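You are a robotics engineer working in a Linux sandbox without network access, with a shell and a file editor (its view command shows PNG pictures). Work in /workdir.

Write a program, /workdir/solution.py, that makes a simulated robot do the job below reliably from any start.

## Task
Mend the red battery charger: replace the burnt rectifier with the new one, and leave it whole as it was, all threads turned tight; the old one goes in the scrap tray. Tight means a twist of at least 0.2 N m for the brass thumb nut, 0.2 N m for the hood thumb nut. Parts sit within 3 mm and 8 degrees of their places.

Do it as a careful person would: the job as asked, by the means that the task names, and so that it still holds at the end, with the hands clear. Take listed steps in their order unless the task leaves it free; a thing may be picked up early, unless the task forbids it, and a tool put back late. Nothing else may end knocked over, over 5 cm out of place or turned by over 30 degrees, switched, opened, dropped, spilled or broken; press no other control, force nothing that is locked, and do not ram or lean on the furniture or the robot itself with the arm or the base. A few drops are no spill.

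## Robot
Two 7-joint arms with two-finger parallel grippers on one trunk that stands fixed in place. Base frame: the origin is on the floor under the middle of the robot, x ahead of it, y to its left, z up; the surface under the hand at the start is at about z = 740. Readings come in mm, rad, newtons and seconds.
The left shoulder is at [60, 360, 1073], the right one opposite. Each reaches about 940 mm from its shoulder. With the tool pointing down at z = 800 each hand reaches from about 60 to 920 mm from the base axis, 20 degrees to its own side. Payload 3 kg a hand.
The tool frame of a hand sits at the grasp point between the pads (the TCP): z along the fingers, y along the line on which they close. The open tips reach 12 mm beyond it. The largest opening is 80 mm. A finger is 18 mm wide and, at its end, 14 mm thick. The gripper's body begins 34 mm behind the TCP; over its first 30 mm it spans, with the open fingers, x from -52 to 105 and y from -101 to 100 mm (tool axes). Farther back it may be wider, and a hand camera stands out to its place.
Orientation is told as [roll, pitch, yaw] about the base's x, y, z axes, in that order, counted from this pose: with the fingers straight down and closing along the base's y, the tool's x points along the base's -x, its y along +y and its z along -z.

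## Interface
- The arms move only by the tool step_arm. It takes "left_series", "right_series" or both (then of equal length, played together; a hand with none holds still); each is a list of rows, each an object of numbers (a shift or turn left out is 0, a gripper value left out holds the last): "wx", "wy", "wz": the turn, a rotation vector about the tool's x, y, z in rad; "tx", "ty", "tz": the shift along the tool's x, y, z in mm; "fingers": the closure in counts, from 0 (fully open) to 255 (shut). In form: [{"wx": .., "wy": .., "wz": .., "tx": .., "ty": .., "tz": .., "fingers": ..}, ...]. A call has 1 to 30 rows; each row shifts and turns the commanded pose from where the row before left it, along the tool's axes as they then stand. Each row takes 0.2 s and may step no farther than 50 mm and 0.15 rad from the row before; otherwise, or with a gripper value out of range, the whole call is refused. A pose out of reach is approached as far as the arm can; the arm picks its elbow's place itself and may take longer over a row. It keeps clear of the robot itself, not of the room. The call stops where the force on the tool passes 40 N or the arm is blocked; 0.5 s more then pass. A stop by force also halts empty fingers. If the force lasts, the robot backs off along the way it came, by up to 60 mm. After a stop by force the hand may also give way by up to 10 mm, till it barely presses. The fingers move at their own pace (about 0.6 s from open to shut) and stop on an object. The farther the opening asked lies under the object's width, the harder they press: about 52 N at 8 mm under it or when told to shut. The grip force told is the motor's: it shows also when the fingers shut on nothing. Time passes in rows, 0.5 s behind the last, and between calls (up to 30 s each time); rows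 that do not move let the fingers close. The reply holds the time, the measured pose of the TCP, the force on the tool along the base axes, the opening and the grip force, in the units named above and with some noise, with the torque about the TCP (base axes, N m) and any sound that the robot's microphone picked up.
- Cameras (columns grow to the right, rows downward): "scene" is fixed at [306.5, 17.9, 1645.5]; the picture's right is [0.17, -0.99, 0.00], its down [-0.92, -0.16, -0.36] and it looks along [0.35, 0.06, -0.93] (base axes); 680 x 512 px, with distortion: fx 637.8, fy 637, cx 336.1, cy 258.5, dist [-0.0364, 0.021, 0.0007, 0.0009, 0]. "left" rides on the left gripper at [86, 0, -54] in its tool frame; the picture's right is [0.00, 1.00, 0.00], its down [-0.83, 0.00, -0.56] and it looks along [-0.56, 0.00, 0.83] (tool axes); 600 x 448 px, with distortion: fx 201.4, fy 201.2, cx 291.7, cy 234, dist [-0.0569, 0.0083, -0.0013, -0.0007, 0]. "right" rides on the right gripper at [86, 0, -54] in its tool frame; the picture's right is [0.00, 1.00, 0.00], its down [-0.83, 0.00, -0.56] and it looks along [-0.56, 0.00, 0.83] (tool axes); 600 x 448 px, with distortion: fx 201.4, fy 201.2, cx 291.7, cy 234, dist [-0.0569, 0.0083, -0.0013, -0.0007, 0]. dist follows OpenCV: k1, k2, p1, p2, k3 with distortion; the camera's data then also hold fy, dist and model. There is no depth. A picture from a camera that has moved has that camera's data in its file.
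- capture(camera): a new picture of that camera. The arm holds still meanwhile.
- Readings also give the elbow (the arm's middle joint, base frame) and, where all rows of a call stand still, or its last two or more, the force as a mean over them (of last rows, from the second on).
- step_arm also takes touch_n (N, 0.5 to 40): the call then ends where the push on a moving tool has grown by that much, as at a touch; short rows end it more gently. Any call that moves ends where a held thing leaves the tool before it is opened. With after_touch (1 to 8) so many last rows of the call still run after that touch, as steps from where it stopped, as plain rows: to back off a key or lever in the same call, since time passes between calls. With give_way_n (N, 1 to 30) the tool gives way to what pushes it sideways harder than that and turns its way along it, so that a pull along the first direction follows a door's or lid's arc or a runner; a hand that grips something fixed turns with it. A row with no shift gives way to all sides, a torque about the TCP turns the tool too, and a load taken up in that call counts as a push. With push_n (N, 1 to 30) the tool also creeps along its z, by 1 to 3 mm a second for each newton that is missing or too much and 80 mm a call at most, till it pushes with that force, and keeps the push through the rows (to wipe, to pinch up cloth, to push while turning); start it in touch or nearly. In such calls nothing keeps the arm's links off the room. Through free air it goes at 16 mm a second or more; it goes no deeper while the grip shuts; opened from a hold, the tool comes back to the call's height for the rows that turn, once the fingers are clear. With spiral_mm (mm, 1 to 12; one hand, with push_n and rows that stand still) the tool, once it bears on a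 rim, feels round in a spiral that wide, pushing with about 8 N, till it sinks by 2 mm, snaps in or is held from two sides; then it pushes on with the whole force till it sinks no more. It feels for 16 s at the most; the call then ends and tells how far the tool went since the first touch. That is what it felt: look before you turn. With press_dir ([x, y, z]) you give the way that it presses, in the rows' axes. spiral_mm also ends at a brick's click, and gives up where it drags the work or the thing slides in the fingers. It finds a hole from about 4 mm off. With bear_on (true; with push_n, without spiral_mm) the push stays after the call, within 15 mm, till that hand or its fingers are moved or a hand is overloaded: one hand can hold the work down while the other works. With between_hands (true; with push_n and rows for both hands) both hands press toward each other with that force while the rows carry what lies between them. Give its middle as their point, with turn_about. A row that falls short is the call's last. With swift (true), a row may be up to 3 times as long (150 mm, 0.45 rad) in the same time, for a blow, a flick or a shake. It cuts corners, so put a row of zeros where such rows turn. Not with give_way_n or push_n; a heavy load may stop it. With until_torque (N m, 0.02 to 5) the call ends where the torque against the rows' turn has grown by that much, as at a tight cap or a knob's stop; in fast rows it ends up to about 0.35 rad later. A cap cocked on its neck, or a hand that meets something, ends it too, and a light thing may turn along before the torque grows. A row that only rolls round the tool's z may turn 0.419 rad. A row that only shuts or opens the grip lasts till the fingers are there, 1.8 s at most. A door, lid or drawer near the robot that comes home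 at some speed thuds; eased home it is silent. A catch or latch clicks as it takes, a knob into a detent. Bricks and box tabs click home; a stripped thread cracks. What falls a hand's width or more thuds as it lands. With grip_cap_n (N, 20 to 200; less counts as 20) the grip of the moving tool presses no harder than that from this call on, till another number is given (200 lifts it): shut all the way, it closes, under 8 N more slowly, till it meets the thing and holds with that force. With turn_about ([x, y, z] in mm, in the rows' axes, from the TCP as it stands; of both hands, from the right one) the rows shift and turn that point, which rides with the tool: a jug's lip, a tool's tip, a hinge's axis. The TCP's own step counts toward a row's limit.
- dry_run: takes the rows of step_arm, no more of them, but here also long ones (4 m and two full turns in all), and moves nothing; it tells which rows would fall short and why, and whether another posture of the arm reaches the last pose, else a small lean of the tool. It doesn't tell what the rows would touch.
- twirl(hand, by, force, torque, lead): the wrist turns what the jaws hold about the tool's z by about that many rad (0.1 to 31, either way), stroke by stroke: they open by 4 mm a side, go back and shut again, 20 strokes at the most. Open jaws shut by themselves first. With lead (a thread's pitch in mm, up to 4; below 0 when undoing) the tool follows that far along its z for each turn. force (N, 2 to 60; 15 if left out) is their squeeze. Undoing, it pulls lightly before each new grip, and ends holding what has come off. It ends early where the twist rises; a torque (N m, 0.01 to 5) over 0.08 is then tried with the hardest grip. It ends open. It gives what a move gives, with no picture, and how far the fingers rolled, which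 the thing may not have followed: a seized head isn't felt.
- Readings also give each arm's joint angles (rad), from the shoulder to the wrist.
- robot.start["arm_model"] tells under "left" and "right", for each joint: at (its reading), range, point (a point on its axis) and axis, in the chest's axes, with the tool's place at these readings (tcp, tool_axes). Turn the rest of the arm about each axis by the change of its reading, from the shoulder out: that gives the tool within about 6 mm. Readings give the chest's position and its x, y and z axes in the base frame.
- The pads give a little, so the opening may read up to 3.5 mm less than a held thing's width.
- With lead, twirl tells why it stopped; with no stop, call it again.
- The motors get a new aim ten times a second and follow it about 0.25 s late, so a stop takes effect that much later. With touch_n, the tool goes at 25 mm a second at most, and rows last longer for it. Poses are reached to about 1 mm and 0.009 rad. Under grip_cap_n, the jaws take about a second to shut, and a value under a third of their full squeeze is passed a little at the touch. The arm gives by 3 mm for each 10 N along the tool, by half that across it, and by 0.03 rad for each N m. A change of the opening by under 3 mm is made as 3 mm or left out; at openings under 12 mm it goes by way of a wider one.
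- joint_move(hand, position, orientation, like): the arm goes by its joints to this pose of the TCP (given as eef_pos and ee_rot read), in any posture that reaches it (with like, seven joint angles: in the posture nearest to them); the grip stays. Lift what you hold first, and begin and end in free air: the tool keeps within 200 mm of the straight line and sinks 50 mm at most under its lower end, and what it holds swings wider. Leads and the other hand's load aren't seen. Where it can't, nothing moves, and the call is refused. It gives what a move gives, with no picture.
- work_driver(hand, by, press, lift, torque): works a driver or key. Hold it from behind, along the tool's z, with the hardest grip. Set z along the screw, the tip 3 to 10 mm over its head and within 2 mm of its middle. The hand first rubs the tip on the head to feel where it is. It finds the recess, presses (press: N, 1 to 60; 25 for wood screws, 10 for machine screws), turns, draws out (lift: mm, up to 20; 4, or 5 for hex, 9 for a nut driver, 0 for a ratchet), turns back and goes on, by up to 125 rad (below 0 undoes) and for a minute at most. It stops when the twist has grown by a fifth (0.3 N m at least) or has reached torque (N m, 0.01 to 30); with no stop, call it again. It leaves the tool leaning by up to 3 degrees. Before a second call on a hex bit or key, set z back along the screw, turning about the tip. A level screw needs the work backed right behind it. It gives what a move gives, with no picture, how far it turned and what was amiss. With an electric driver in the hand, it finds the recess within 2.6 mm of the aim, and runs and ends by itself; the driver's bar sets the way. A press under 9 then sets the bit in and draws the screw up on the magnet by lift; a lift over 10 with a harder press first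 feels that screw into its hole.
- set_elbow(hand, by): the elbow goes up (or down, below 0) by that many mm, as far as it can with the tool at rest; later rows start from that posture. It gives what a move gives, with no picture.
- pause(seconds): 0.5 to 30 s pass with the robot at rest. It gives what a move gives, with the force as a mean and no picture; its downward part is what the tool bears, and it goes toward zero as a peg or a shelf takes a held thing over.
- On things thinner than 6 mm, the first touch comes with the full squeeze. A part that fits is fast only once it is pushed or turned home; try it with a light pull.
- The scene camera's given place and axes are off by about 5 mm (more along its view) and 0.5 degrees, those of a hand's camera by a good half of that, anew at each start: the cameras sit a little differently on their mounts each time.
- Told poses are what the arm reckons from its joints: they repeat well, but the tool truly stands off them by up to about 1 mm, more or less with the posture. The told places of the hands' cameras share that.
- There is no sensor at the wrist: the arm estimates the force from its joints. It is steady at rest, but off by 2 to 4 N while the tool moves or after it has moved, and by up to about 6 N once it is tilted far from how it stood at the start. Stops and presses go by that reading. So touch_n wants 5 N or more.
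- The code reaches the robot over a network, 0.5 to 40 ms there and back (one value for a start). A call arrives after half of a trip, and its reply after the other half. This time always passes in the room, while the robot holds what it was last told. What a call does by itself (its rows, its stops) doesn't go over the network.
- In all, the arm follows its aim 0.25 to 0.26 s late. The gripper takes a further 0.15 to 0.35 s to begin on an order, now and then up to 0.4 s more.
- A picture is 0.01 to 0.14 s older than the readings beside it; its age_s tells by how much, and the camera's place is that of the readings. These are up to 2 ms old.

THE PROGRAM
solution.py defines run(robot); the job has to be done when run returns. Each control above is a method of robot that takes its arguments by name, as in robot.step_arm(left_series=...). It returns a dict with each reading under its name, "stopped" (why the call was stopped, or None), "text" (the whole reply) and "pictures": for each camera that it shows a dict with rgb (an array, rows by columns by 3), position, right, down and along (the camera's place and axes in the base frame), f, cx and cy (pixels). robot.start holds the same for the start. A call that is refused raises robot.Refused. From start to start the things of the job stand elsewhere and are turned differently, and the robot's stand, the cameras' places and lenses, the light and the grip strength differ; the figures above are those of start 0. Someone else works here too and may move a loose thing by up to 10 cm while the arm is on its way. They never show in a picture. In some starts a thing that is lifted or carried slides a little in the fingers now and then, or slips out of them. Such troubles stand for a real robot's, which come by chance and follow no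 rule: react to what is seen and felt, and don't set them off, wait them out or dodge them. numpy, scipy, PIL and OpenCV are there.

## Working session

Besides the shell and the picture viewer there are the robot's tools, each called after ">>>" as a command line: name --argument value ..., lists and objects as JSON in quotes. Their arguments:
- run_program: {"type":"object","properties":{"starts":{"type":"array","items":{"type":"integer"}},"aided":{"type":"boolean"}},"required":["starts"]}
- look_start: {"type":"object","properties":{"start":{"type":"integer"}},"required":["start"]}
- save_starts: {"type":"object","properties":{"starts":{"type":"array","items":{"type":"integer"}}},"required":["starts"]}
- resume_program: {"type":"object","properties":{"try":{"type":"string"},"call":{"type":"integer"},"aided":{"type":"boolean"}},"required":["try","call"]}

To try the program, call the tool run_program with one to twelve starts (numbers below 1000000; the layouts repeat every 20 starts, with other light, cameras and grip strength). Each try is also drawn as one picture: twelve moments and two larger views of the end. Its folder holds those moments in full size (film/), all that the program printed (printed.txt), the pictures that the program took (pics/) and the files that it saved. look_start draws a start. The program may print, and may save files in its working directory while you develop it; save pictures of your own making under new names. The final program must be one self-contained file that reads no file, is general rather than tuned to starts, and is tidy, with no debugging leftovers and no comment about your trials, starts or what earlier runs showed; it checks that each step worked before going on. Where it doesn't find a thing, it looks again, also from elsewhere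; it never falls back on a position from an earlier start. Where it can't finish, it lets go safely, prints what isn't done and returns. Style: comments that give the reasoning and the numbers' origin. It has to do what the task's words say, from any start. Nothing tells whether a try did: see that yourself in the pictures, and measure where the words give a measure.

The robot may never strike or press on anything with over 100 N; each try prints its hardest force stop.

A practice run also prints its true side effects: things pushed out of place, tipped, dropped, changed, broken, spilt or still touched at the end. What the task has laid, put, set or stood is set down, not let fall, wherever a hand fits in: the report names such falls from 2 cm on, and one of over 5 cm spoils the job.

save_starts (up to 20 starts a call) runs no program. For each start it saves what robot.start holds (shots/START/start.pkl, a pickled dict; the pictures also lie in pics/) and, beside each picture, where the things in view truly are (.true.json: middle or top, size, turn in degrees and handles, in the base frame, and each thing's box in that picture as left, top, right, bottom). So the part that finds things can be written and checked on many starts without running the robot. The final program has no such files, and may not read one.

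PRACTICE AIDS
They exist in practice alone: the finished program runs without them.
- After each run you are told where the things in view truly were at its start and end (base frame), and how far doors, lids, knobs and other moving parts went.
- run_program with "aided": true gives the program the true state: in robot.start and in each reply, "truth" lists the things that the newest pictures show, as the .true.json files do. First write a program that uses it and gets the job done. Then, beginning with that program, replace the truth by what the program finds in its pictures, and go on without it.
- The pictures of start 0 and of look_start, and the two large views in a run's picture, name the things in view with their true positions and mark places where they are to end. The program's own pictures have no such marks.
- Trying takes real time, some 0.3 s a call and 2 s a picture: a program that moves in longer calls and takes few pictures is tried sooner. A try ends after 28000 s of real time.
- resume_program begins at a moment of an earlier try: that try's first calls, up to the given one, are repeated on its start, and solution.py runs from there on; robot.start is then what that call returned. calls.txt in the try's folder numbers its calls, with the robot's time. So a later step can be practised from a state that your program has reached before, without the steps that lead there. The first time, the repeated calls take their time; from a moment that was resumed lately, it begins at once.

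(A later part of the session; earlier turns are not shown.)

View /workdir/tmp/a.png

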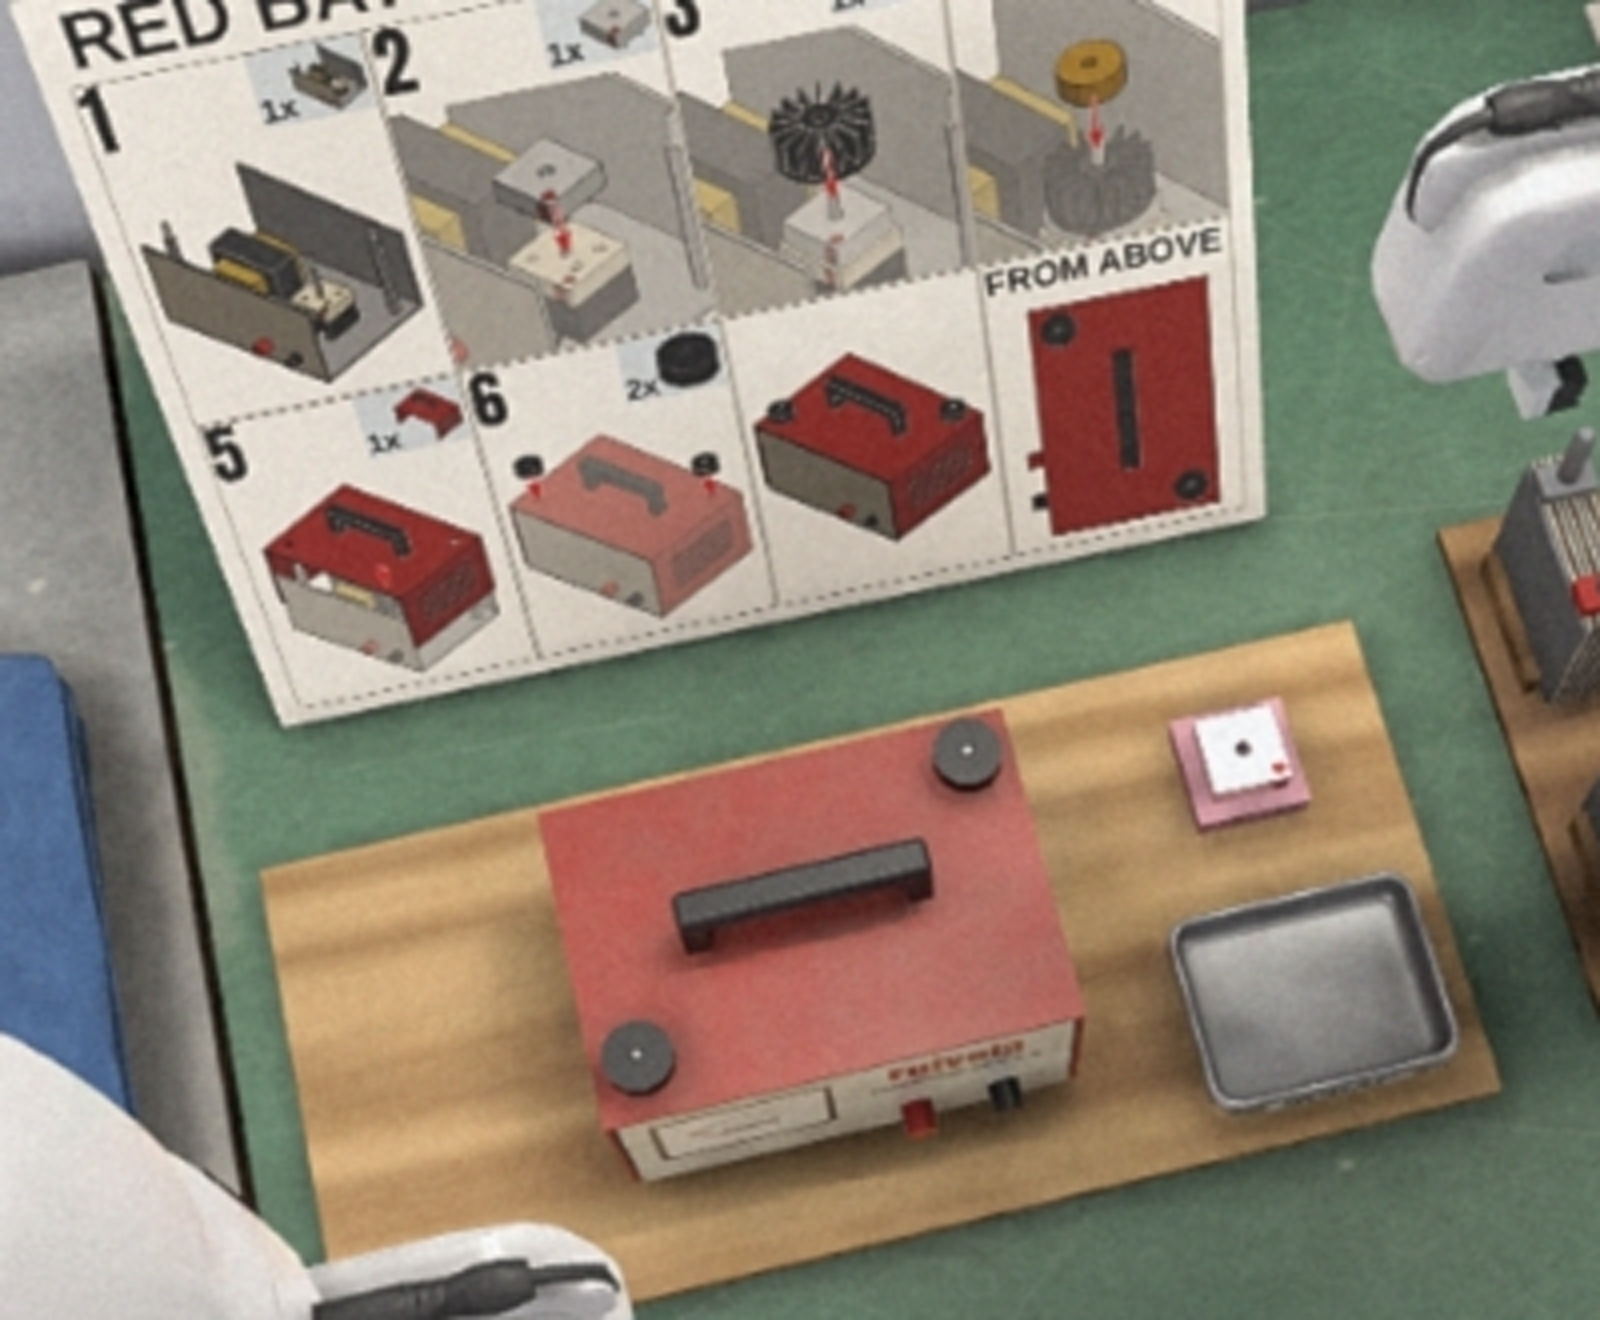

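View /workdir/tmp/b.png

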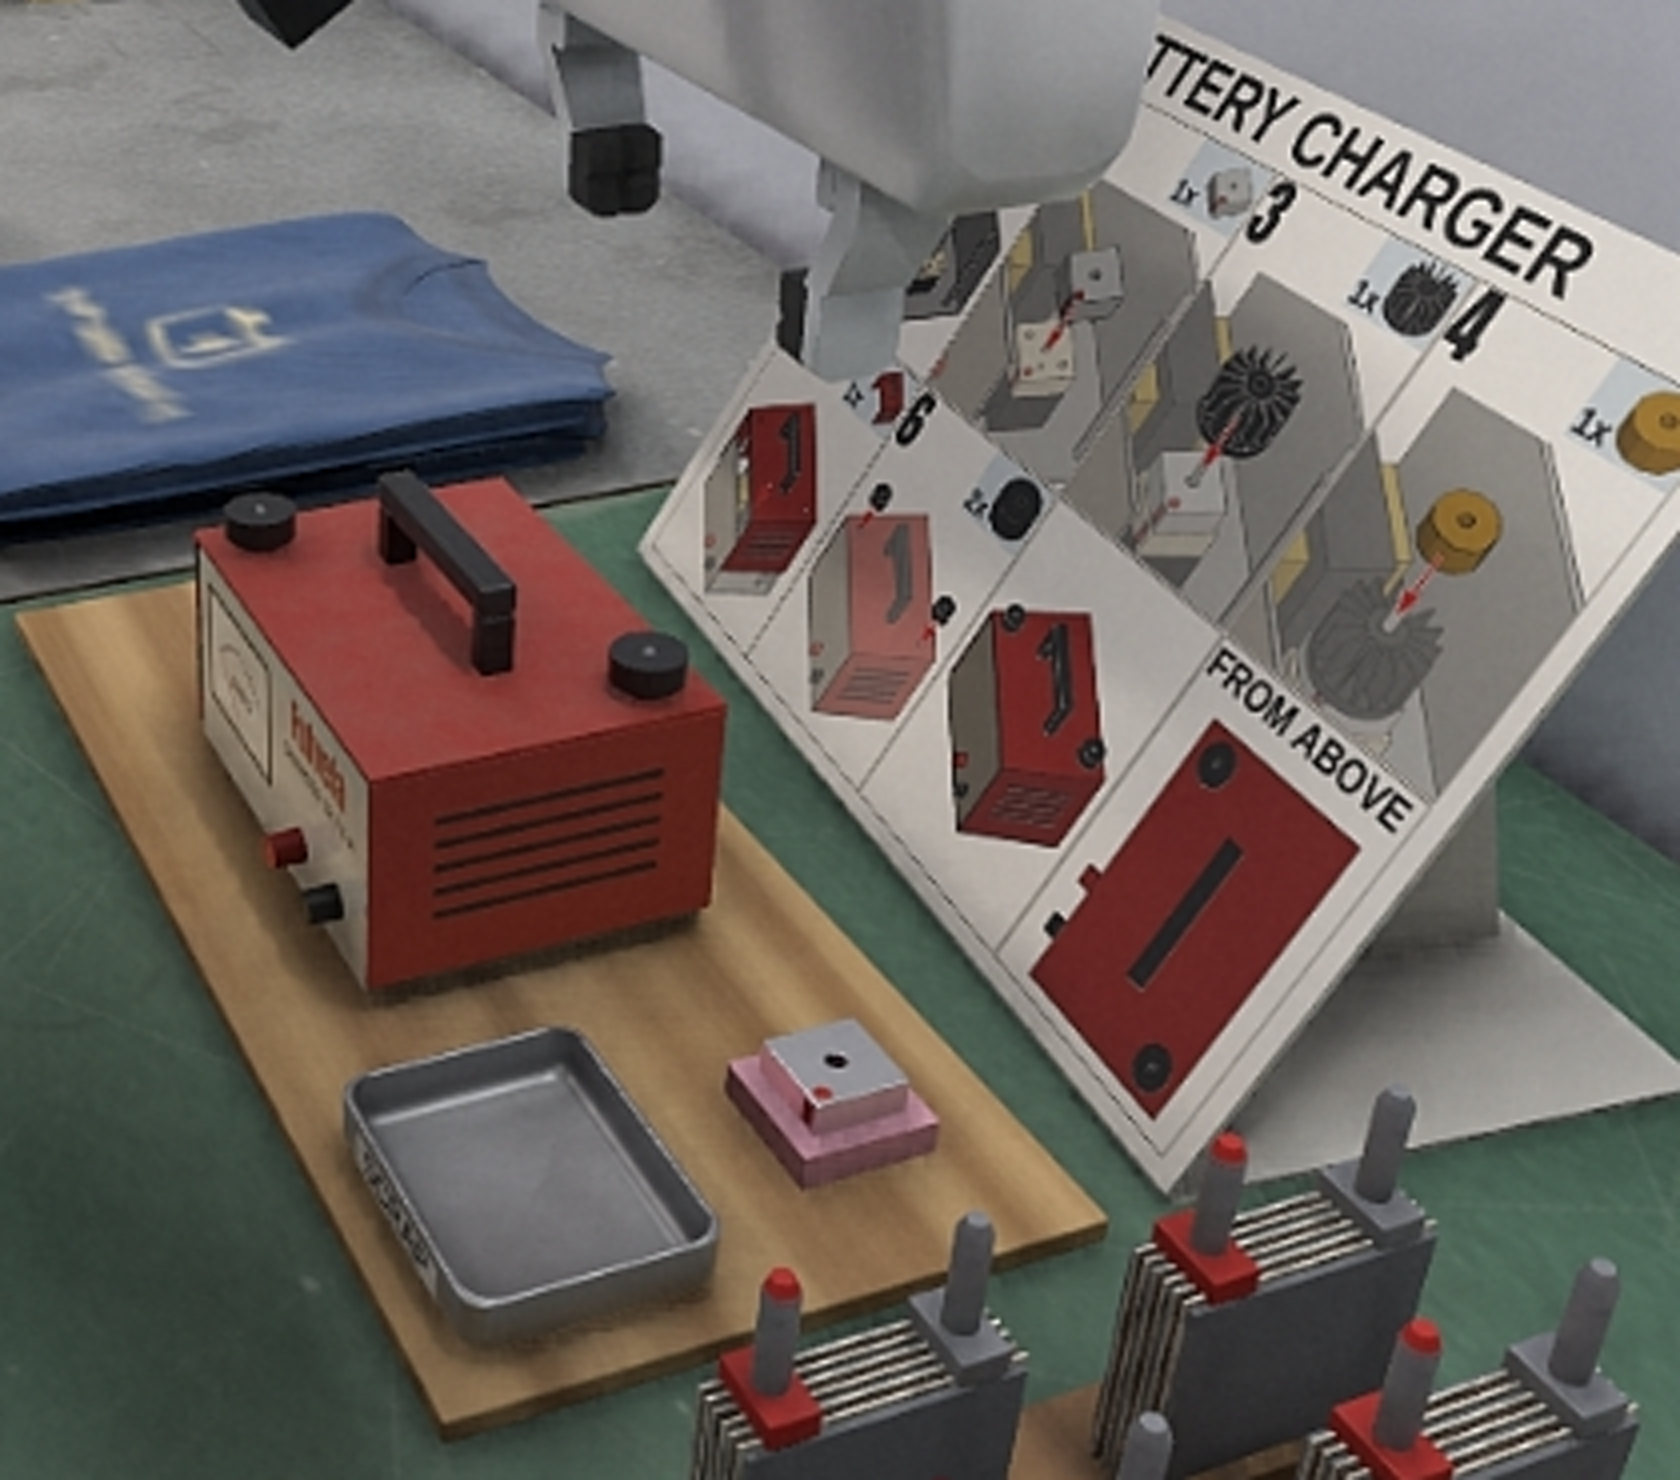

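View /workdir/tmp/m6.png

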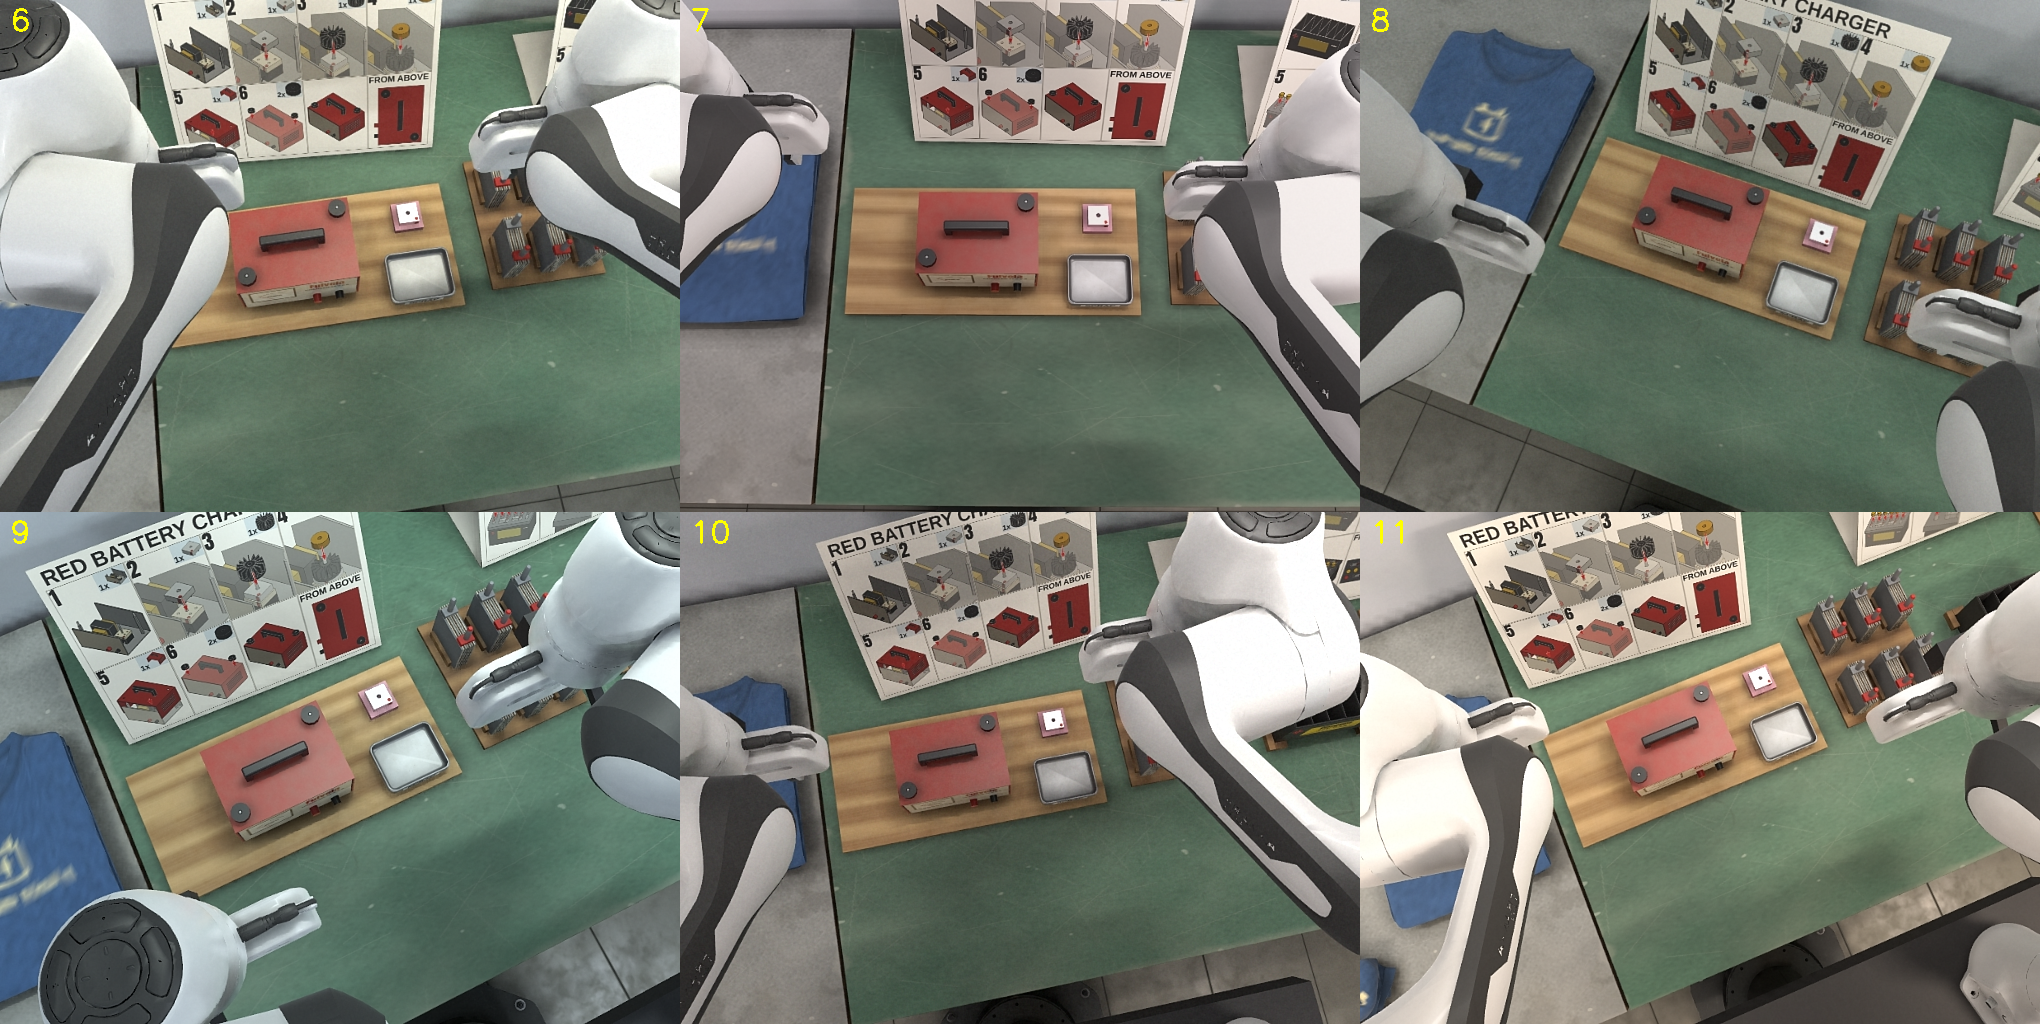

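View /workdir/tmp/m12.png

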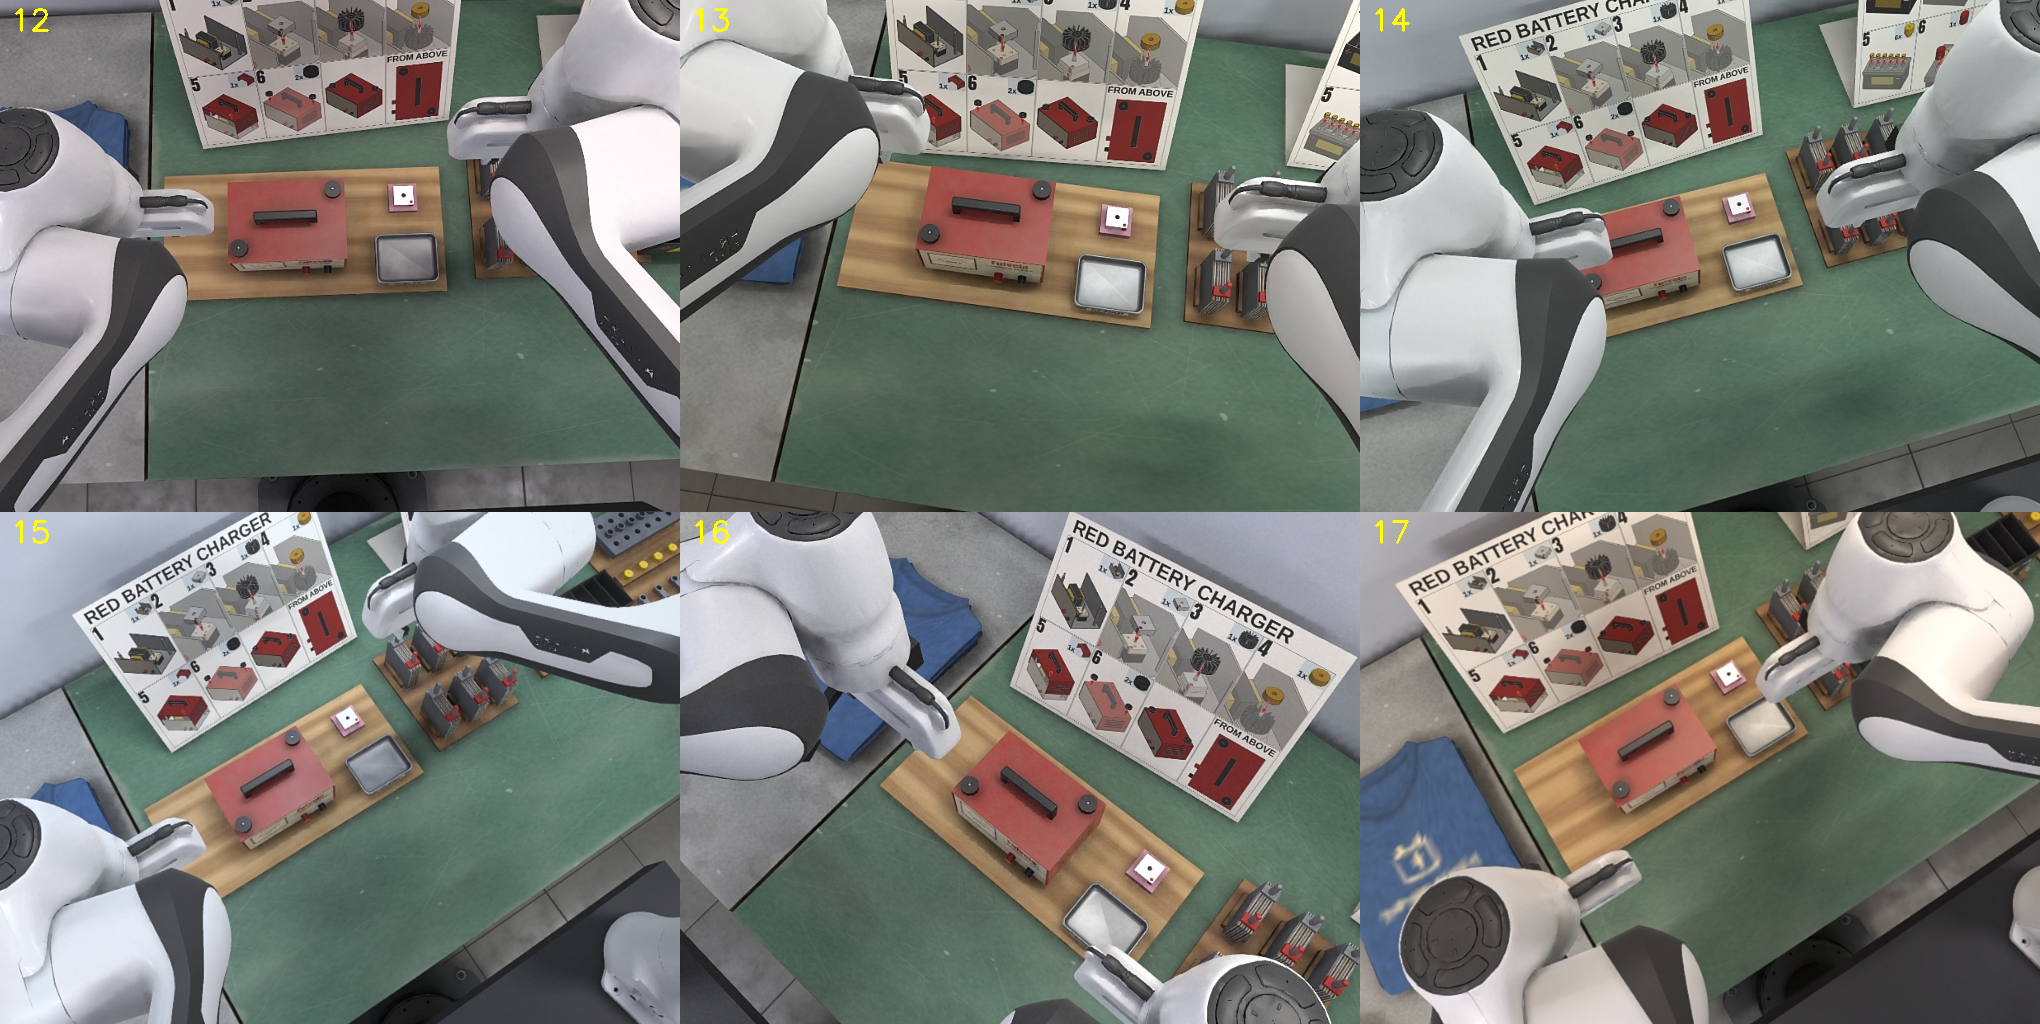

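```bash
cd /workdir; python3 - <<'E'
import json,pickle
seen=set()
for s in range(20):
    h=None
    T=[]
    for c in ['scene','left','right']:
        T+=json.load(open(f'shots/{s}/pics/000_{c}.true.json'))['things']
    h=[t for t in T if t['name']=='charger hood'][0]['centre']
    for t in T:
        p=t.get('centre',t.get('top'))
        k=(t['name'],p[0]-h[0],p[1]-h[1],p[2],tuple(t['size']),t['yaw'],tuple(t.get('foot_top_z',())))
        seen.add(k)
for k in sorted(seen): print(k)
E
```

```text
('charger chassis', -6.0, 0.0, 801.0, (168.0, 134.0, 105.0), -90.0, (749.0, 854.0))
('charger hood', 0.0, 0.0, 816.0, (176.0, 124.0, 114.0), -90.0, (759.0, 873.0))
('charger leaflet', 235.0, -39.0, 873.0, (420.0, 193.0, 265.0), -87.0, (740.0, 1005.0))
('charger leaflet', 240.0, -17.0, 873.0, (420.0, 193.0, 265.0), -92.0, (740.0, 1005.0))
('folded blue t-shirt', 68.0, 408.0, 769.0, (286.0, 372.0, 20.0), -89.0, (756.0, 781.0))
('folded blue t-shirt', 69.0, 408.0, 769.0, (286.0, 372.0, 20.0), -89.0, (756.0, 781.0))
('folded blue t-shirt', 75.0, 411.0, 749.0, (286.0, 372.0, 20.0), -91.0, (736.0, 762.0))
('folded blue t-shirt', 76.0, 411.0, 749.0, (286.0, 372.0, 20.0), -91.0, (736.0, 762.0))
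('hood thumb nut', -42.0, 70.0, 846.0, (26.0, 26.0, 14.0), -90.0, (839.0, 853.0))
('hood thumb nut', 42.0, -70.0, 846.0, (26.0, 26.0, 14.0), -90.0, (839.0, 853.0))
('lead plate pack', -35.0, -452.0, 803.0, (24.0, 76.0, 110.0), -90.0, (748.0, 858.0))
('lead plate pack', -35.0, -390.0, 803.0, (24.0, 76.0, 110.0), -90.0, (748.0, 858.0))
('lead plate pack', -35.0, -328.0, 803.0, (24.0, 76.0, 110.0), -90.0, (748.0, 858.0))
('lead plate pack', 85.0, -452.0, 803.0, (24.0, 76.0, 110.0), -90.0, (748.0, 858.0))
('lead plate pack', 85.0, -390.0, 803.0, (24.0, 76.0, 110.0), -90.0, (748.0, 858.0))
('lead plate pack', 85.0, -328.0, 803.0, (24.0, 76.0, 110.0), -90.0, (748.0, 858.0))
('new rectifier', 50.0, -185.0, 762.0, (32.0, 32.0, 21.0), -90.0, (752.0, 773.0))
('plate stand', 25.0, -390.0, 751.0, (184.0, 224.0, 22.0), -90.0, (740.0, 762.0))
('repair board', 0.0, -20.0, 750.0, (460.0, 210.0, 21.0), -90.0, (740.0, 761.0))
('scrap', -52.0, -185.0, 753.0, (94.0, 74.0), -90.0, ())
('scrap tray', -52.0, -185.0, 759.0, (100.0, 80.0, 20.0), -90.0, (749.0, 769.0))
('six-cell battery case', -15.0, -655.0, 786.0, (179.0, 86.0, 92.0), -90.0, (740.0, 832.0))
```

```bash
cd /workdir; mkdir -p dev; cat > dev/base.py <<'E'
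import numpy as np, cv2, pickle, json
from scipy.spatial.transform import Rotation as Rot
R0=np.diag([-1.,1.,-1.])
def rot(yaw,pitch=0.,roll=0.): return Rot.from_euler('xyz',[roll,pitch,yaw]).as_matrix()@R0
class Arm:
    def __init__(s,robot,hand):
        s.r=robot; s.h=hand; s.last=robot.start
    def upd(s,o,tag=''):
        s.last=o; h=s.h
        print(tag,'t',o['t'],o[h+'_eef_pos'],o[h+'_ee_rot'],'F',o[h+'_ft_force'],'T',o[h+'_wrist_torque'],'w',o[h+'_width'],o[h+'_grip_force'],'stop',o['stopped'],list(o.get('pictures',{}) or {}))
        ex=[l for l in o['text'].split('\n') if not l.startswith(('left_','right_','chest','t:'))]
        if ex: print('    ',ex)
        return o
    @property
    def p(s): return np.array(s.last[s.h+'_eef_pos'],float)
    @property
    def R(s): return Rot.from_euler('xyz',s.last[s.h+'_ee_rot']).as_matrix()@R0
    def step(s,rows,tag='',**k): return s.upd(s.r.step_arm(**{s.h+'_series':rows},**k),tag)
    def rows(s,p,R,mm=40,rad=0.12,fingers=None):
        p0,Ra=s.p,s.R
        w=Rot.from_matrix(Ra.T@R).as_rotvec(); d=np.array(p,float)-p0
        n=int(max(1,np.ceil(np.linalg.norm(d)/mm),np.ceil(np.linalg.norm(w)/rad)))
        out=[]
        for i in range(n):
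            t=(Ra@Rot.from_rotvec(w*i/n).as_matrix()).T@d/n
            r=dict(tx=t[0],ty=t[1],tz=t[2],wx=w[0]/n,wy=w[1]/n,wz=w[2]/n)
            r={a:float(b) for a,b in r.items()}
            if fingers is not None: r['fingers']=fingers
            out.append(r)
        return out
    def go(s,p,R,mm=40,fingers=None,tag='go',**k):
        rows=s.rows(p,R,mm,fingers=fingers)
        for i in range(0,len(rows),30): o=s.step(rows[i:i+30],tag+str(np.round(p,1).tolist()),**k)
        return o
    def grip(s,w,**k): return s.step([{'fingers':int(round(255*(1-w/80)))}],'grip',**k)
    def cap(s,name,cam=None):
        o=s.r.capture(camera=cam or s.h)
        pickle.dump({k:v for k,v in o.items()},open(name+'.pkl','wb'))
        return o
def truth(o,names=None):
    t=o.get('truth')
    if isinstance(t,dict): t=t.get('things',t)
    for x in t or []:
        if not any(k in x['name'] for k in('lead','shirt','stand','leaflet')): print('   TRUTH',{k:v for k,v in x.items() if k!='box'})
E
cat > dev/e1.py <<'E'
def run(robot):
    print(type(robot.start.get('truth')), [m for m in dir(robot) if not m.startswith('_')])
    L=Arm(robot,'left')
    H=np.array([673,120.])
    n1=np.array([631,190.]); n2=np.array([715,50.])
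    L.go([H[0]-20,H[1],980],rot(0)); o=L.cap('over'); print(o.keys()); print(o['text']); truth(o)
    L.go([*n1,890],rot(0),fingers=110); L.go([*n1,890],rot(0)); L.cap('n1_above')
    L.go([*n1,852],rot(0),mm=15); L.cap('n1_at')
    L.grip(20)
    o=L.upd(robot.twirl(hand='left',by=-6.28,lead=-1.0),'twirl'); print(o['text']); truth(L.cap('n1_t1'))
    for i in range(3):
        o=L.upd(robot.twirl(hand='left',by=-12.56,lead=-1.0),'twirl'); truth(L.cap('n1_t%d'%(i+2)))
        if o['left_grip_force']>1: break
    L.go(L.p+[0,0,30],L.R,mm=10); truth(L.cap('n1_up'))
E
cat dev/base.py dev/e1.py > solution.py
```

```text
(no output)
```

>>> run_program --starts '[0]' --aided true

```text
start 0: the program ran to its end; ended at 73 s after 18 calls; force stops 0; side effects: none; picture: runs/002_start0/film.png
truly, at the start (base frame, mm): new rectifier middle [723.0, -65.0, 762.0], turned -90.0 degrees; charger hood middle [673.0, 120.0, 816.0], turned -90.0 degrees; hood thumb nut middle [631.0, 190.0, 846.0], turned -90.0 degrees; hood thumb nut middle [715.0, 50.0, 846.0], turned -90.0 degrees; scrap top [621.0, -65.0, 753.0], turned -90.0 degrees; lead plate pack middle [638.0, -208.0, 803.0], turned -90.0 degrees; lead plate pack middle [638.0, -270.0, 803.0], turned -90.0 degrees; lead plate pack middle [638.0, -332.0, 803.0], turned -90.0 degrees; lead plate pack middle [758.0, -208.0, 803.0], turned -90.0 degrees; lead plate pack middle [758.0, -270.0, 803.0], turned -90.0 degrees; lead plate pack middle [758.0, -332.0, 803.0], turned -90.0 degrees; plate stand middle [698.0, -270.0, 751.0], turned -90.0 degrees; scrap tray middle [621.0, -65.0, 759.0], turned -90.0 degrees; charger chassis middle [667.0, 120.0, 801.0], turned -90.0 degrees; folded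 blue t-shirt middle [742.0, 528.0, 769.0], turned -89.0 degrees; folded blue t-shirt middle [749.0, 531.0, 749.0], turned -91.0 degrees
truly, at the end (base frame, mm): new rectifier middle [715.0, -77.0, 762.0], turned -89.0 degrees; charger hood middle [655.0, 105.0, 816.0], turned -84.0 degrees; hood thumb nut middle [607.0, 171.0, 847.0], turned 35.0 degrees; hood thumb nut middle [704.0, 40.0, 846.0], turned -84.0 degrees; scrap top [613.0, -79.0, 753.0], turned -89.0 degrees; charger chassis middle [650.0, 105.0, 801.0], turned -84.0 degrees; repair board middle [664.0, 87.0, 750.0], turned -89.0 degrees; lead plate pack middle [638.0, -208.0, 803.0], turned -90.0 degrees; lead plate pack middle [638.0, -270.0, 803.0], turned -90.0 degrees; scrap tray middle [613.0, -79.0, 759.0], turned -89.0 degrees; lead plate pack middle [638.0, -332.0, 803.0], turned -90.0 degrees; charger leaflet middle [928.0, 84.0, 873.0], turned -83.0 degrees; lead plate pack middle [758.0, -208.0, 803.0], turned -90.0 degrees; lead plate pack middle [758.0, -270.0, 803.0], turned -90.0 degrees; lead plate pack middle [758.0, -332.0, 803.0], turned -90.0 degrees; plate stand middle [698.0, -270.0, 751.0], turned -90.0 degrees
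fier', 'centre': [715.0, -77.0, 762.0], 'size': [32.0, 32.0, 21.0], 'yaw': -89.0, 'tilt': 0, 'foot_top_z': [752.0, 773.0]}
   TRUTH {'name': 'charger hood', 'centre': [655.0, 105.0, 816.0], 'size': [176.0, 124.0, 114.0], 'yaw': -84.0, 'tilt': 0, 'foot_top_z': [759.0, 873.0]}
   TRUTH {'name': 'hood thumb nut', 'centre': [607.0, 171.0, 847.0], 'size': [26.0, 26.0, 14.0], 'yaw': 35.0, 'tilt': 0, 'foot_top_z': [840.0, 854.0]}
   TRUTH {'name': 'hood thumb nut', 'centre': [704.0, 40.0, 846.0], 'size': [26.0, 26.0, 14.0], 'yaw': -84.0, 'tilt': 0, 'foot_top_z': [839.0, 853.0]}
   TRUTH {'name': 'scrap', 'top': [613.0, -79.0, 753.0], 'size': [94.0, 74.0], 'yaw': -89.0}
   TRUTH {'name': 'charger chassis', 'centre': [650.0, 105.0, 801.0], 'size': [168.0, 134.0, 105.0], 'yaw': -84.0, 'tilt': 0, 'foot_top_z': [749.0, 854.0]}
   TRUTH {'name': 'repair board', 'centre': [664.0, 87.0, 750.0], 'size': [460.0, 210.0, 21.0], 'yaw': -89.0, 'tilt': 0, 'foot_top_z': [740.0, 761.0]}
   TRUTH {'name': 'scrap tray', 'centre': [613.0, -79.0, 759.0], 'size': [100.0, 80.0, 20.0], 'yaw': -89.0, 'tilt': 0, 'foot_top_z': [749.0, 769.0]}
go[630.1, 190.7, 895.6] t 73.2 [629.5, 190.5, 895.9] [-0.004, -0.002, -1.052] F [-0.8, 0.6, -0.2] T [-0.04, -0.17, -0.12] w 0.0 0.1 stop None []
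     ["left joints allow a turn about the tool's z of: [3.491, -3.491]"]
   TRUTH {'name': 'new rectifier', 'centre': [715.0, -77.0, 762.0], 'size': [32.0, 32.0, 21.0], 'yaw': -89.0, 'tilt': 0, 'foot_top_z': [752.0, 773.0]}
   TRUTH {'name': 'charger hood', 'centre': [655.0, 105.0, 816.0], 'size': [176.0, 124.0, 114.0], 'yaw': -84.0, 'tilt': 0, 'foot_top_z': [759.0, 873.0]}
   TRUTH {'name': 'hood thumb nut', 'centre': [607.0, 171.0, 847.0], 'size': [26.0, 26.0, 14.0], 'yaw': 35.0, 'tilt': 0, 'foot_top_z': [840.0, 854.0]}
   TRUTH {'name': 'hood thumb nut', 'centre': [704.0, 40.0, 846.0], 'size': [26.0, 26.0, 14.0], 'yaw': -84.0, 'tilt': 0, 'foot_top_z': [839.0, 853.0]}
   TRUTH {'name': 'scrap', 'top': [613.0, -79.0, 753.0], 'size': [94.0, 74.0], 'yaw': -89.0}
   TRUTH {'name': 'charger chassis', 'centre': [650.0, 105.0, 801.0], 'size': [168.0, 134.0, 105.0], 'yaw': -84.0, 'tilt': 0, 'foot_top_z': [749.0, 854.0]}
   TRUTH {'name': 'repair board', 'centre': [664.0, 87.0, 750.0], 'size': [460.0, 210.0, 21.0], 'yaw': -89.0, 'tilt': 0, 'foot_top_z': [740.0, 761.0]}
   TRUTH {'name': 'scrap tray', 'centre': [613.0, -79.0, 759.0], 'size': [100.0, 80.0, 20.0], 'yaw': -89.0, 'tilt': 0, 'foot_top_z': [749.0, 769.0]}
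```

```bash
cd /workdir; ls runs/002_start0 runs/002_start0/*/; grep -v -E "TRUTH.*(scrap|rectifier|board)" runs/002_start0/printed.txt | cut -c1-260 | head -90; cat runs/002_start0/calls.txt
```

```text
runs/002_start0:
calls.txt
film
film.png
n1_above.pkl
n1_at.pkl
n1_t1.pkl
n1_t2.pkl
n1_t3.pkl
n1_t4.pkl
n1_up.pkl
over.pkl
pics
printed.txt
solution.py

runs/002_start0/film/:
00_0s.png
01_0s.png
02_5s.png
03_5s.png
04_5s.png
05_66s.png
06_66s.png
07_72s.png
08_72s.png
09_72s.png
10_73s.png
11_73s.png

runs/002_start0/pics/:
000_left.json
000_left.png
000_right.json
000_right.png
000_scene.json
000_scene.png
002_left.json
002_left.png
005_left.json
005_left.png
008_left.json
008_left.png
012_left.json
012_left.png
014_left.json
014_left.png
016_left.json
016_left.png
019_left.json
019_left.png
021_left.json
021_left.png
<class 'list'> ['Refused', 'start']
go[653.0, 120.0, 980.0] t 1.9 [653.1, 120.1, 980.0] [0.002, 0.002, 0.0] F [-0.7, -0.4, 0.5] T [-0.18, 0.02, 0.06] w 80.1 0.2 stop None []
     ["left joints allow a turn about the tool's z of: [4.538, -1.745]"]
dict_keys(['stopped', 'text', 'taken', 'truth', 'pictures'])
taken
   TRUTH {'name': 'charger hood', 'centre': [673.0, 120.0, 816.0], 'size': [176.0, 124.0, 114.0], 'yaw': -90.0, 'tilt': 0, 'foot_top_z': [759.0, 873.0]}
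   TRUTH {'name': 'hood thumb nut', 'centre': [631.0, 190.0, 846.0], 'size': [26.0, 26.0, 14.0], 'yaw': -90.0, 'tilt': 0, 'foot_top_z': [839.0, 853.0]}
   TRUTH {'name': 'hood thumb nut', 'centre': [715.0, 50.0, 846.0], 'size': [26.0, 26.0, 14.0], 'yaw': -90.0, 'tilt': 0, 'foot_top_z': [839.0, 853.0]}
   TRUTH {'name': 'charger chassis', 'centre': [667.0, 120.0, 801.0], 'size': [168.0, 134.0, 105.0], 'yaw': -90.0, 'tilt': 0, 'foot_top_z': [749.0, 854.0]}
go[631.0, 190.0, 890.0] t 3.1 [631.0, 190.6, 890.1] [-0.002, 0.0, 0.0] F [-0.3, -0.8, -0.5] T [0.08, -0.04, 0.12] w 46.0 0.0 stop None []
     ["left joints allow a turn about the tool's z of: [4.538, -2.443]"]
go[631.0, 190.0, 890.0] t 3.9 [631.5, 189.7, 889.6] [0.002, 0.002, 0.0] F [-0.5, -1.3, -0.4] T [0.12, -0.08, 0.11] w 46.0 0.0 stop None []
     ["left joints allow a turn about the tool's z of: [4.538, -2.443]"]
go[631.0, 190.0, 852.0] t 5.2 [631.0, 189.6, 852.2] [0.004, -0.005, 0.0] F [-0.4, 0.4, 0.2] T [-0.15, -0.08, 0.0] w 46.0 0.1 stop None []
     ["left joints allow a turn about the tool's z of: [4.538, -2.443]"]
grip t 6.4 [631.0, 190.1, 852.4] [0.002, -0.005, 0.0] F [-0.3, -0.1, 0.4] T [0.01, -0.02, -0.08] w 25.3 30.5 stop None []
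     ["left joints allow a turn about the tool's z of: [4.538, -2.443]"]
twirl t 65.8 [630.1, 190.7, 865.6] [-0.004, 0.0, -1.052] F [0.0, -0.4, 0.0] T [-0.05, 0.0, -0.01] w 0.0 0.0 stop the grip shut on nothing []
     ['fingers rolled: -2.112', 'strokes: 3', 'stopped: the grip shut on nothing']
t: 65.8
left_eef_pos: [630.1, 190.7, 865.6]
left_ee_rot: [-0.004, 0.0, -1.052]
left_ft_force: [0.0, -0.4, 0.0]
left_mean force: [-0.03, -0.23, 0.03]
left_wrist_torque: [-0.05, 0.0, -0.01]
left_width: 0.0
left_grip_force: 0.0
left_joint angles: [0.209, 0.431, 0.08, 2.053, -0.051, 0.663, -0.731]
left_elbow: [261.0, 310.8, 1326.1]
right_eef_pos: [618.6, -225.1, 1084.3]
right_ee_rot: [0.0, 0.0, 0.0]
right_ft_force: [1.9, 0.4, 1.4]
right_mean force: [1.83, 0.49, 1.42]
right_wrist_torque: [-0.05, 0.31, -0.05]
right_width: 80.1
right_grip_force: 0.0
right_joint angles: [0.155, 0.07, 0.084, 1.946, -0.007, 1.124, 0.243]
right_elbow: [162.1, -337.0, 1382.1]
chest position: [0.0, -0.1, 1072.9]
chest axes: [[1.0, 0.0, 0.0], [0.0, 1.0, 0.0], [0.0, 0.0, 1.0]]
fingers rolled: -2.112
strokes: 3
stopped: the grip shut on nothing
   TRUTH {'name': 'charger hood', 'centre': [655.0, 105.0, 816.0], 'size': [176.0, 124.0, 114.0], 'yaw': -84.0, 'tilt': 0, 'foot_top_z': [759.0, 873.0]}
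   TRUTH {'name': 'hood thumb nut', 'centre': [607.0, 171.0, 847.0], 'size': [26.0, 26.0, 14.0], 'yaw': 35.0, 'tilt': 0, 'foot_top_z': [840.0, 854.0]}
   TRUTH {'name': 'hood thumb nut', 'centre': [704.0, 40.0, 846.0], 'size': [26.0, 26.0, 14.0], 'yaw': -84.0, 'tilt': 0, 'foot_top_z': [839.0, 853.0]}
   TRUTH {'name': 'charger chassis', 'centre': [650.0, 105.0, 801.0], 'size': [168.0, 134.0, 105.0], 'yaw': -84.0, 'tilt': 0, 'foot_top_z': [749.0, 854.0]}
twirl t 67.8 [630.1, 190.7, 865.6] [-0.004, 0.0, -1.052] F [0.0, -0.2, -0.1] T [-0.07, 0.0, 0.0] w 0.0 0.1 stop the jaws are shut, and hold nothing []
     ['fingers rolled: 0.0', 'strokes: 0', 'stopped: the jaws are shut, and hold nothing']
   TRUTH {'name': 'charger hood', 'centre': [655.0, 105.0, 816.0], 'size': [176.0, 124.0, 114.0], 'yaw': -84.0, 'tilt': 0, 'foot_top_z': [759.0, 873.0]}
   TRUTH {'name': 'hood thumb nut', 'centre': [607.0, 171.0, 847.0], 'size': [26.0, 26.0, 14.0], 'yaw': 35.0, 'tilt': 0, 'foot_top_z': [840.0, 854.0]}
   TRUTH {'name': 'hood thumb nut', 'centre': [704.0, 40.0, 846.0], 'size': [26.0, 26.0, 14.0], 'yaw': -84.0, 'tilt': 0, 'foot_top_z': [839.0, 853.0]}
   TRUTH {'name': 'charger chassis', 'centre': [650.0, 105.0, 801.0], 'size': [168.0, 134.0, 105.0], 'yaw': -84.0, 'tilt': 0, 'foot_top_z': [749.0, 854.0]}
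twirl t 69.9 [630.1, 190.7, 865.6] [-0.004, 0.0, -1.052] F [-0.1, 0.0, 0.0] T [-0.09, -0.01, 0.0] w 0.0 0.1 stop the jaws are shut, and hold nothing []
     ['fingers rolled: 0.0', 'strokes: 0', 'stopped: the jaws are shut, and hold nothing']
   TRUTH {'name': 'charger hood', 'centre': [655.0, 105.0, 816.0], 'size': [176.0, 124.0, 114.0], 'yaw': -84.0, 'tilt': 0, 'foot_top_z': [759.0, 873.0]}
   TRUTH {'name': 'hood thumb nut', 'centre': [607.0, 171.0, 847.0], 'size': [26.0, 26.0, 14.0], 'yaw': 35.0, 'tilt': 0, 'foot_top_z': [840.0, 854.0]}
   TRUTH {'name': 'hood thumb nut', 'centre': [704.0, 40.0, 846.0], 'size': [26.0, 26.0, 14.0], 'yaw': -84.0, 'tilt': 0, 'foot_top_z': [839.0, 853.0]}
   TRUTH {'name': 'charger chassis', 'centre': [650.0, 105.0, 801.0], 'size': [168.0, 134.0, 105.0], 'yaw': -84.0, 'tilt': 0, 'foot_top_z': [749.0, 854.0]}
twirl t 72.0 [630.1, 190.7, 865.6] [-0.004, 0.0, -1.052] F [0.1, -0.3, 0.0] T [-0.05, 0.0, 0.0] w 0.0 0.1 stop the jaws are shut, and hold nothing []
     ['fingers rolled: 0.0', 'strokes: 0', 'stopped: the jaws are shut, and hold nothing']
   TRUTH {'name': 'charger hood', 'centre': [655.0, 105.0, 816.0], 'size': [176.0, 124.0, 114.0], 'yaw': -84.0, 'tilt': 0, 'foot_top_z': [759.0, 873.0]}
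   TRUTH {'name': 'hood thumb nut', 'centre': [607.0, 171.0, 847.0], 'size': [26.0, 26.0, 14.0], 'yaw': 35.0, 'tilt': 0, 'foot_top_z': [840.0, 854.0]}
   TRUTH {'name': 'hood thumb nut', 'centre': [704.0, 40.0, 846.0], 'size': [26.0, 26.0, 14.0], 'yaw': -84.0, 'tilt': 0, 'foot_top_z': [839.0, 853.0]}
   TRUTH {'name': 'charger chassis', 'centre': [650.0, 105.0, 801.0], 'size': [168.0, 134.0, 105.0], 'yaw': -84.0, 'tilt': 0, 'foot_top_z': [749.0, 854.0]}
go[630.1, 190.7, 895.6] t 73.2 [629.5, 190.5, 895.9] [-0.004, -0.002, -1.052] F [-0.8, 0.6, -0.2] T [-0.04, -0.17, -0.12] w 0.0 0.1 stop None []
     ["left joints allow a turn about the tool's z of: [3.491, -3.491]"]
   TRUTH {'name': 'charger hood', 'centre': [655.0, 105.0, 816.0], 'size': [176.0, 124.0, 114.0], 'yaw': -84.0, 'tilt': 0, 'foot_top_z': [759.0, 873.0]}
   TRUTH {'name': 'hood thumb nut', 'centre': [607.0, 171.0, 847.0], 'size': [26.0, 26.0, 14.0], 'yaw': 35.0, 'tilt': 0, 'foot_top_z': [840.0, 854.0]}
   TRUTH {'name': 'hood thumb nut', 'centre': [704.0, 40.0, 846.0], 'size': [26.0, 26.0, 14.0], 'yaw': -84.0, 'tilt': 0, 'foot_top_z': [839.0, 853.0]}
   TRUTH {'name': 'charger chassis', 'centre': [650.0, 105.0, 801.0], 'size': [168.0, 134.0, 105.0], 'yaw': -84.0, 'tilt': 0, 'foot_top_z': [749.0, 854.0]}
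1 1.9 s step_arm
2 2.0 s capture
3 3.1 s step_arm
4 3.9 s step_arm
5 3.9 s capture
6 5.2 s step_arm
7 5.3 s capture
8 6.4 s step_arm
9 65.8 s twirl
10 65.8 s capture
11 67.8 s twirl
12 67.9 s capture
13 69.9 s twirl
14 70.0 s capture
15 72.0 s twirl
16 72.1 s capture
17 73.2 s step_arm
18 73.3 s capture
```

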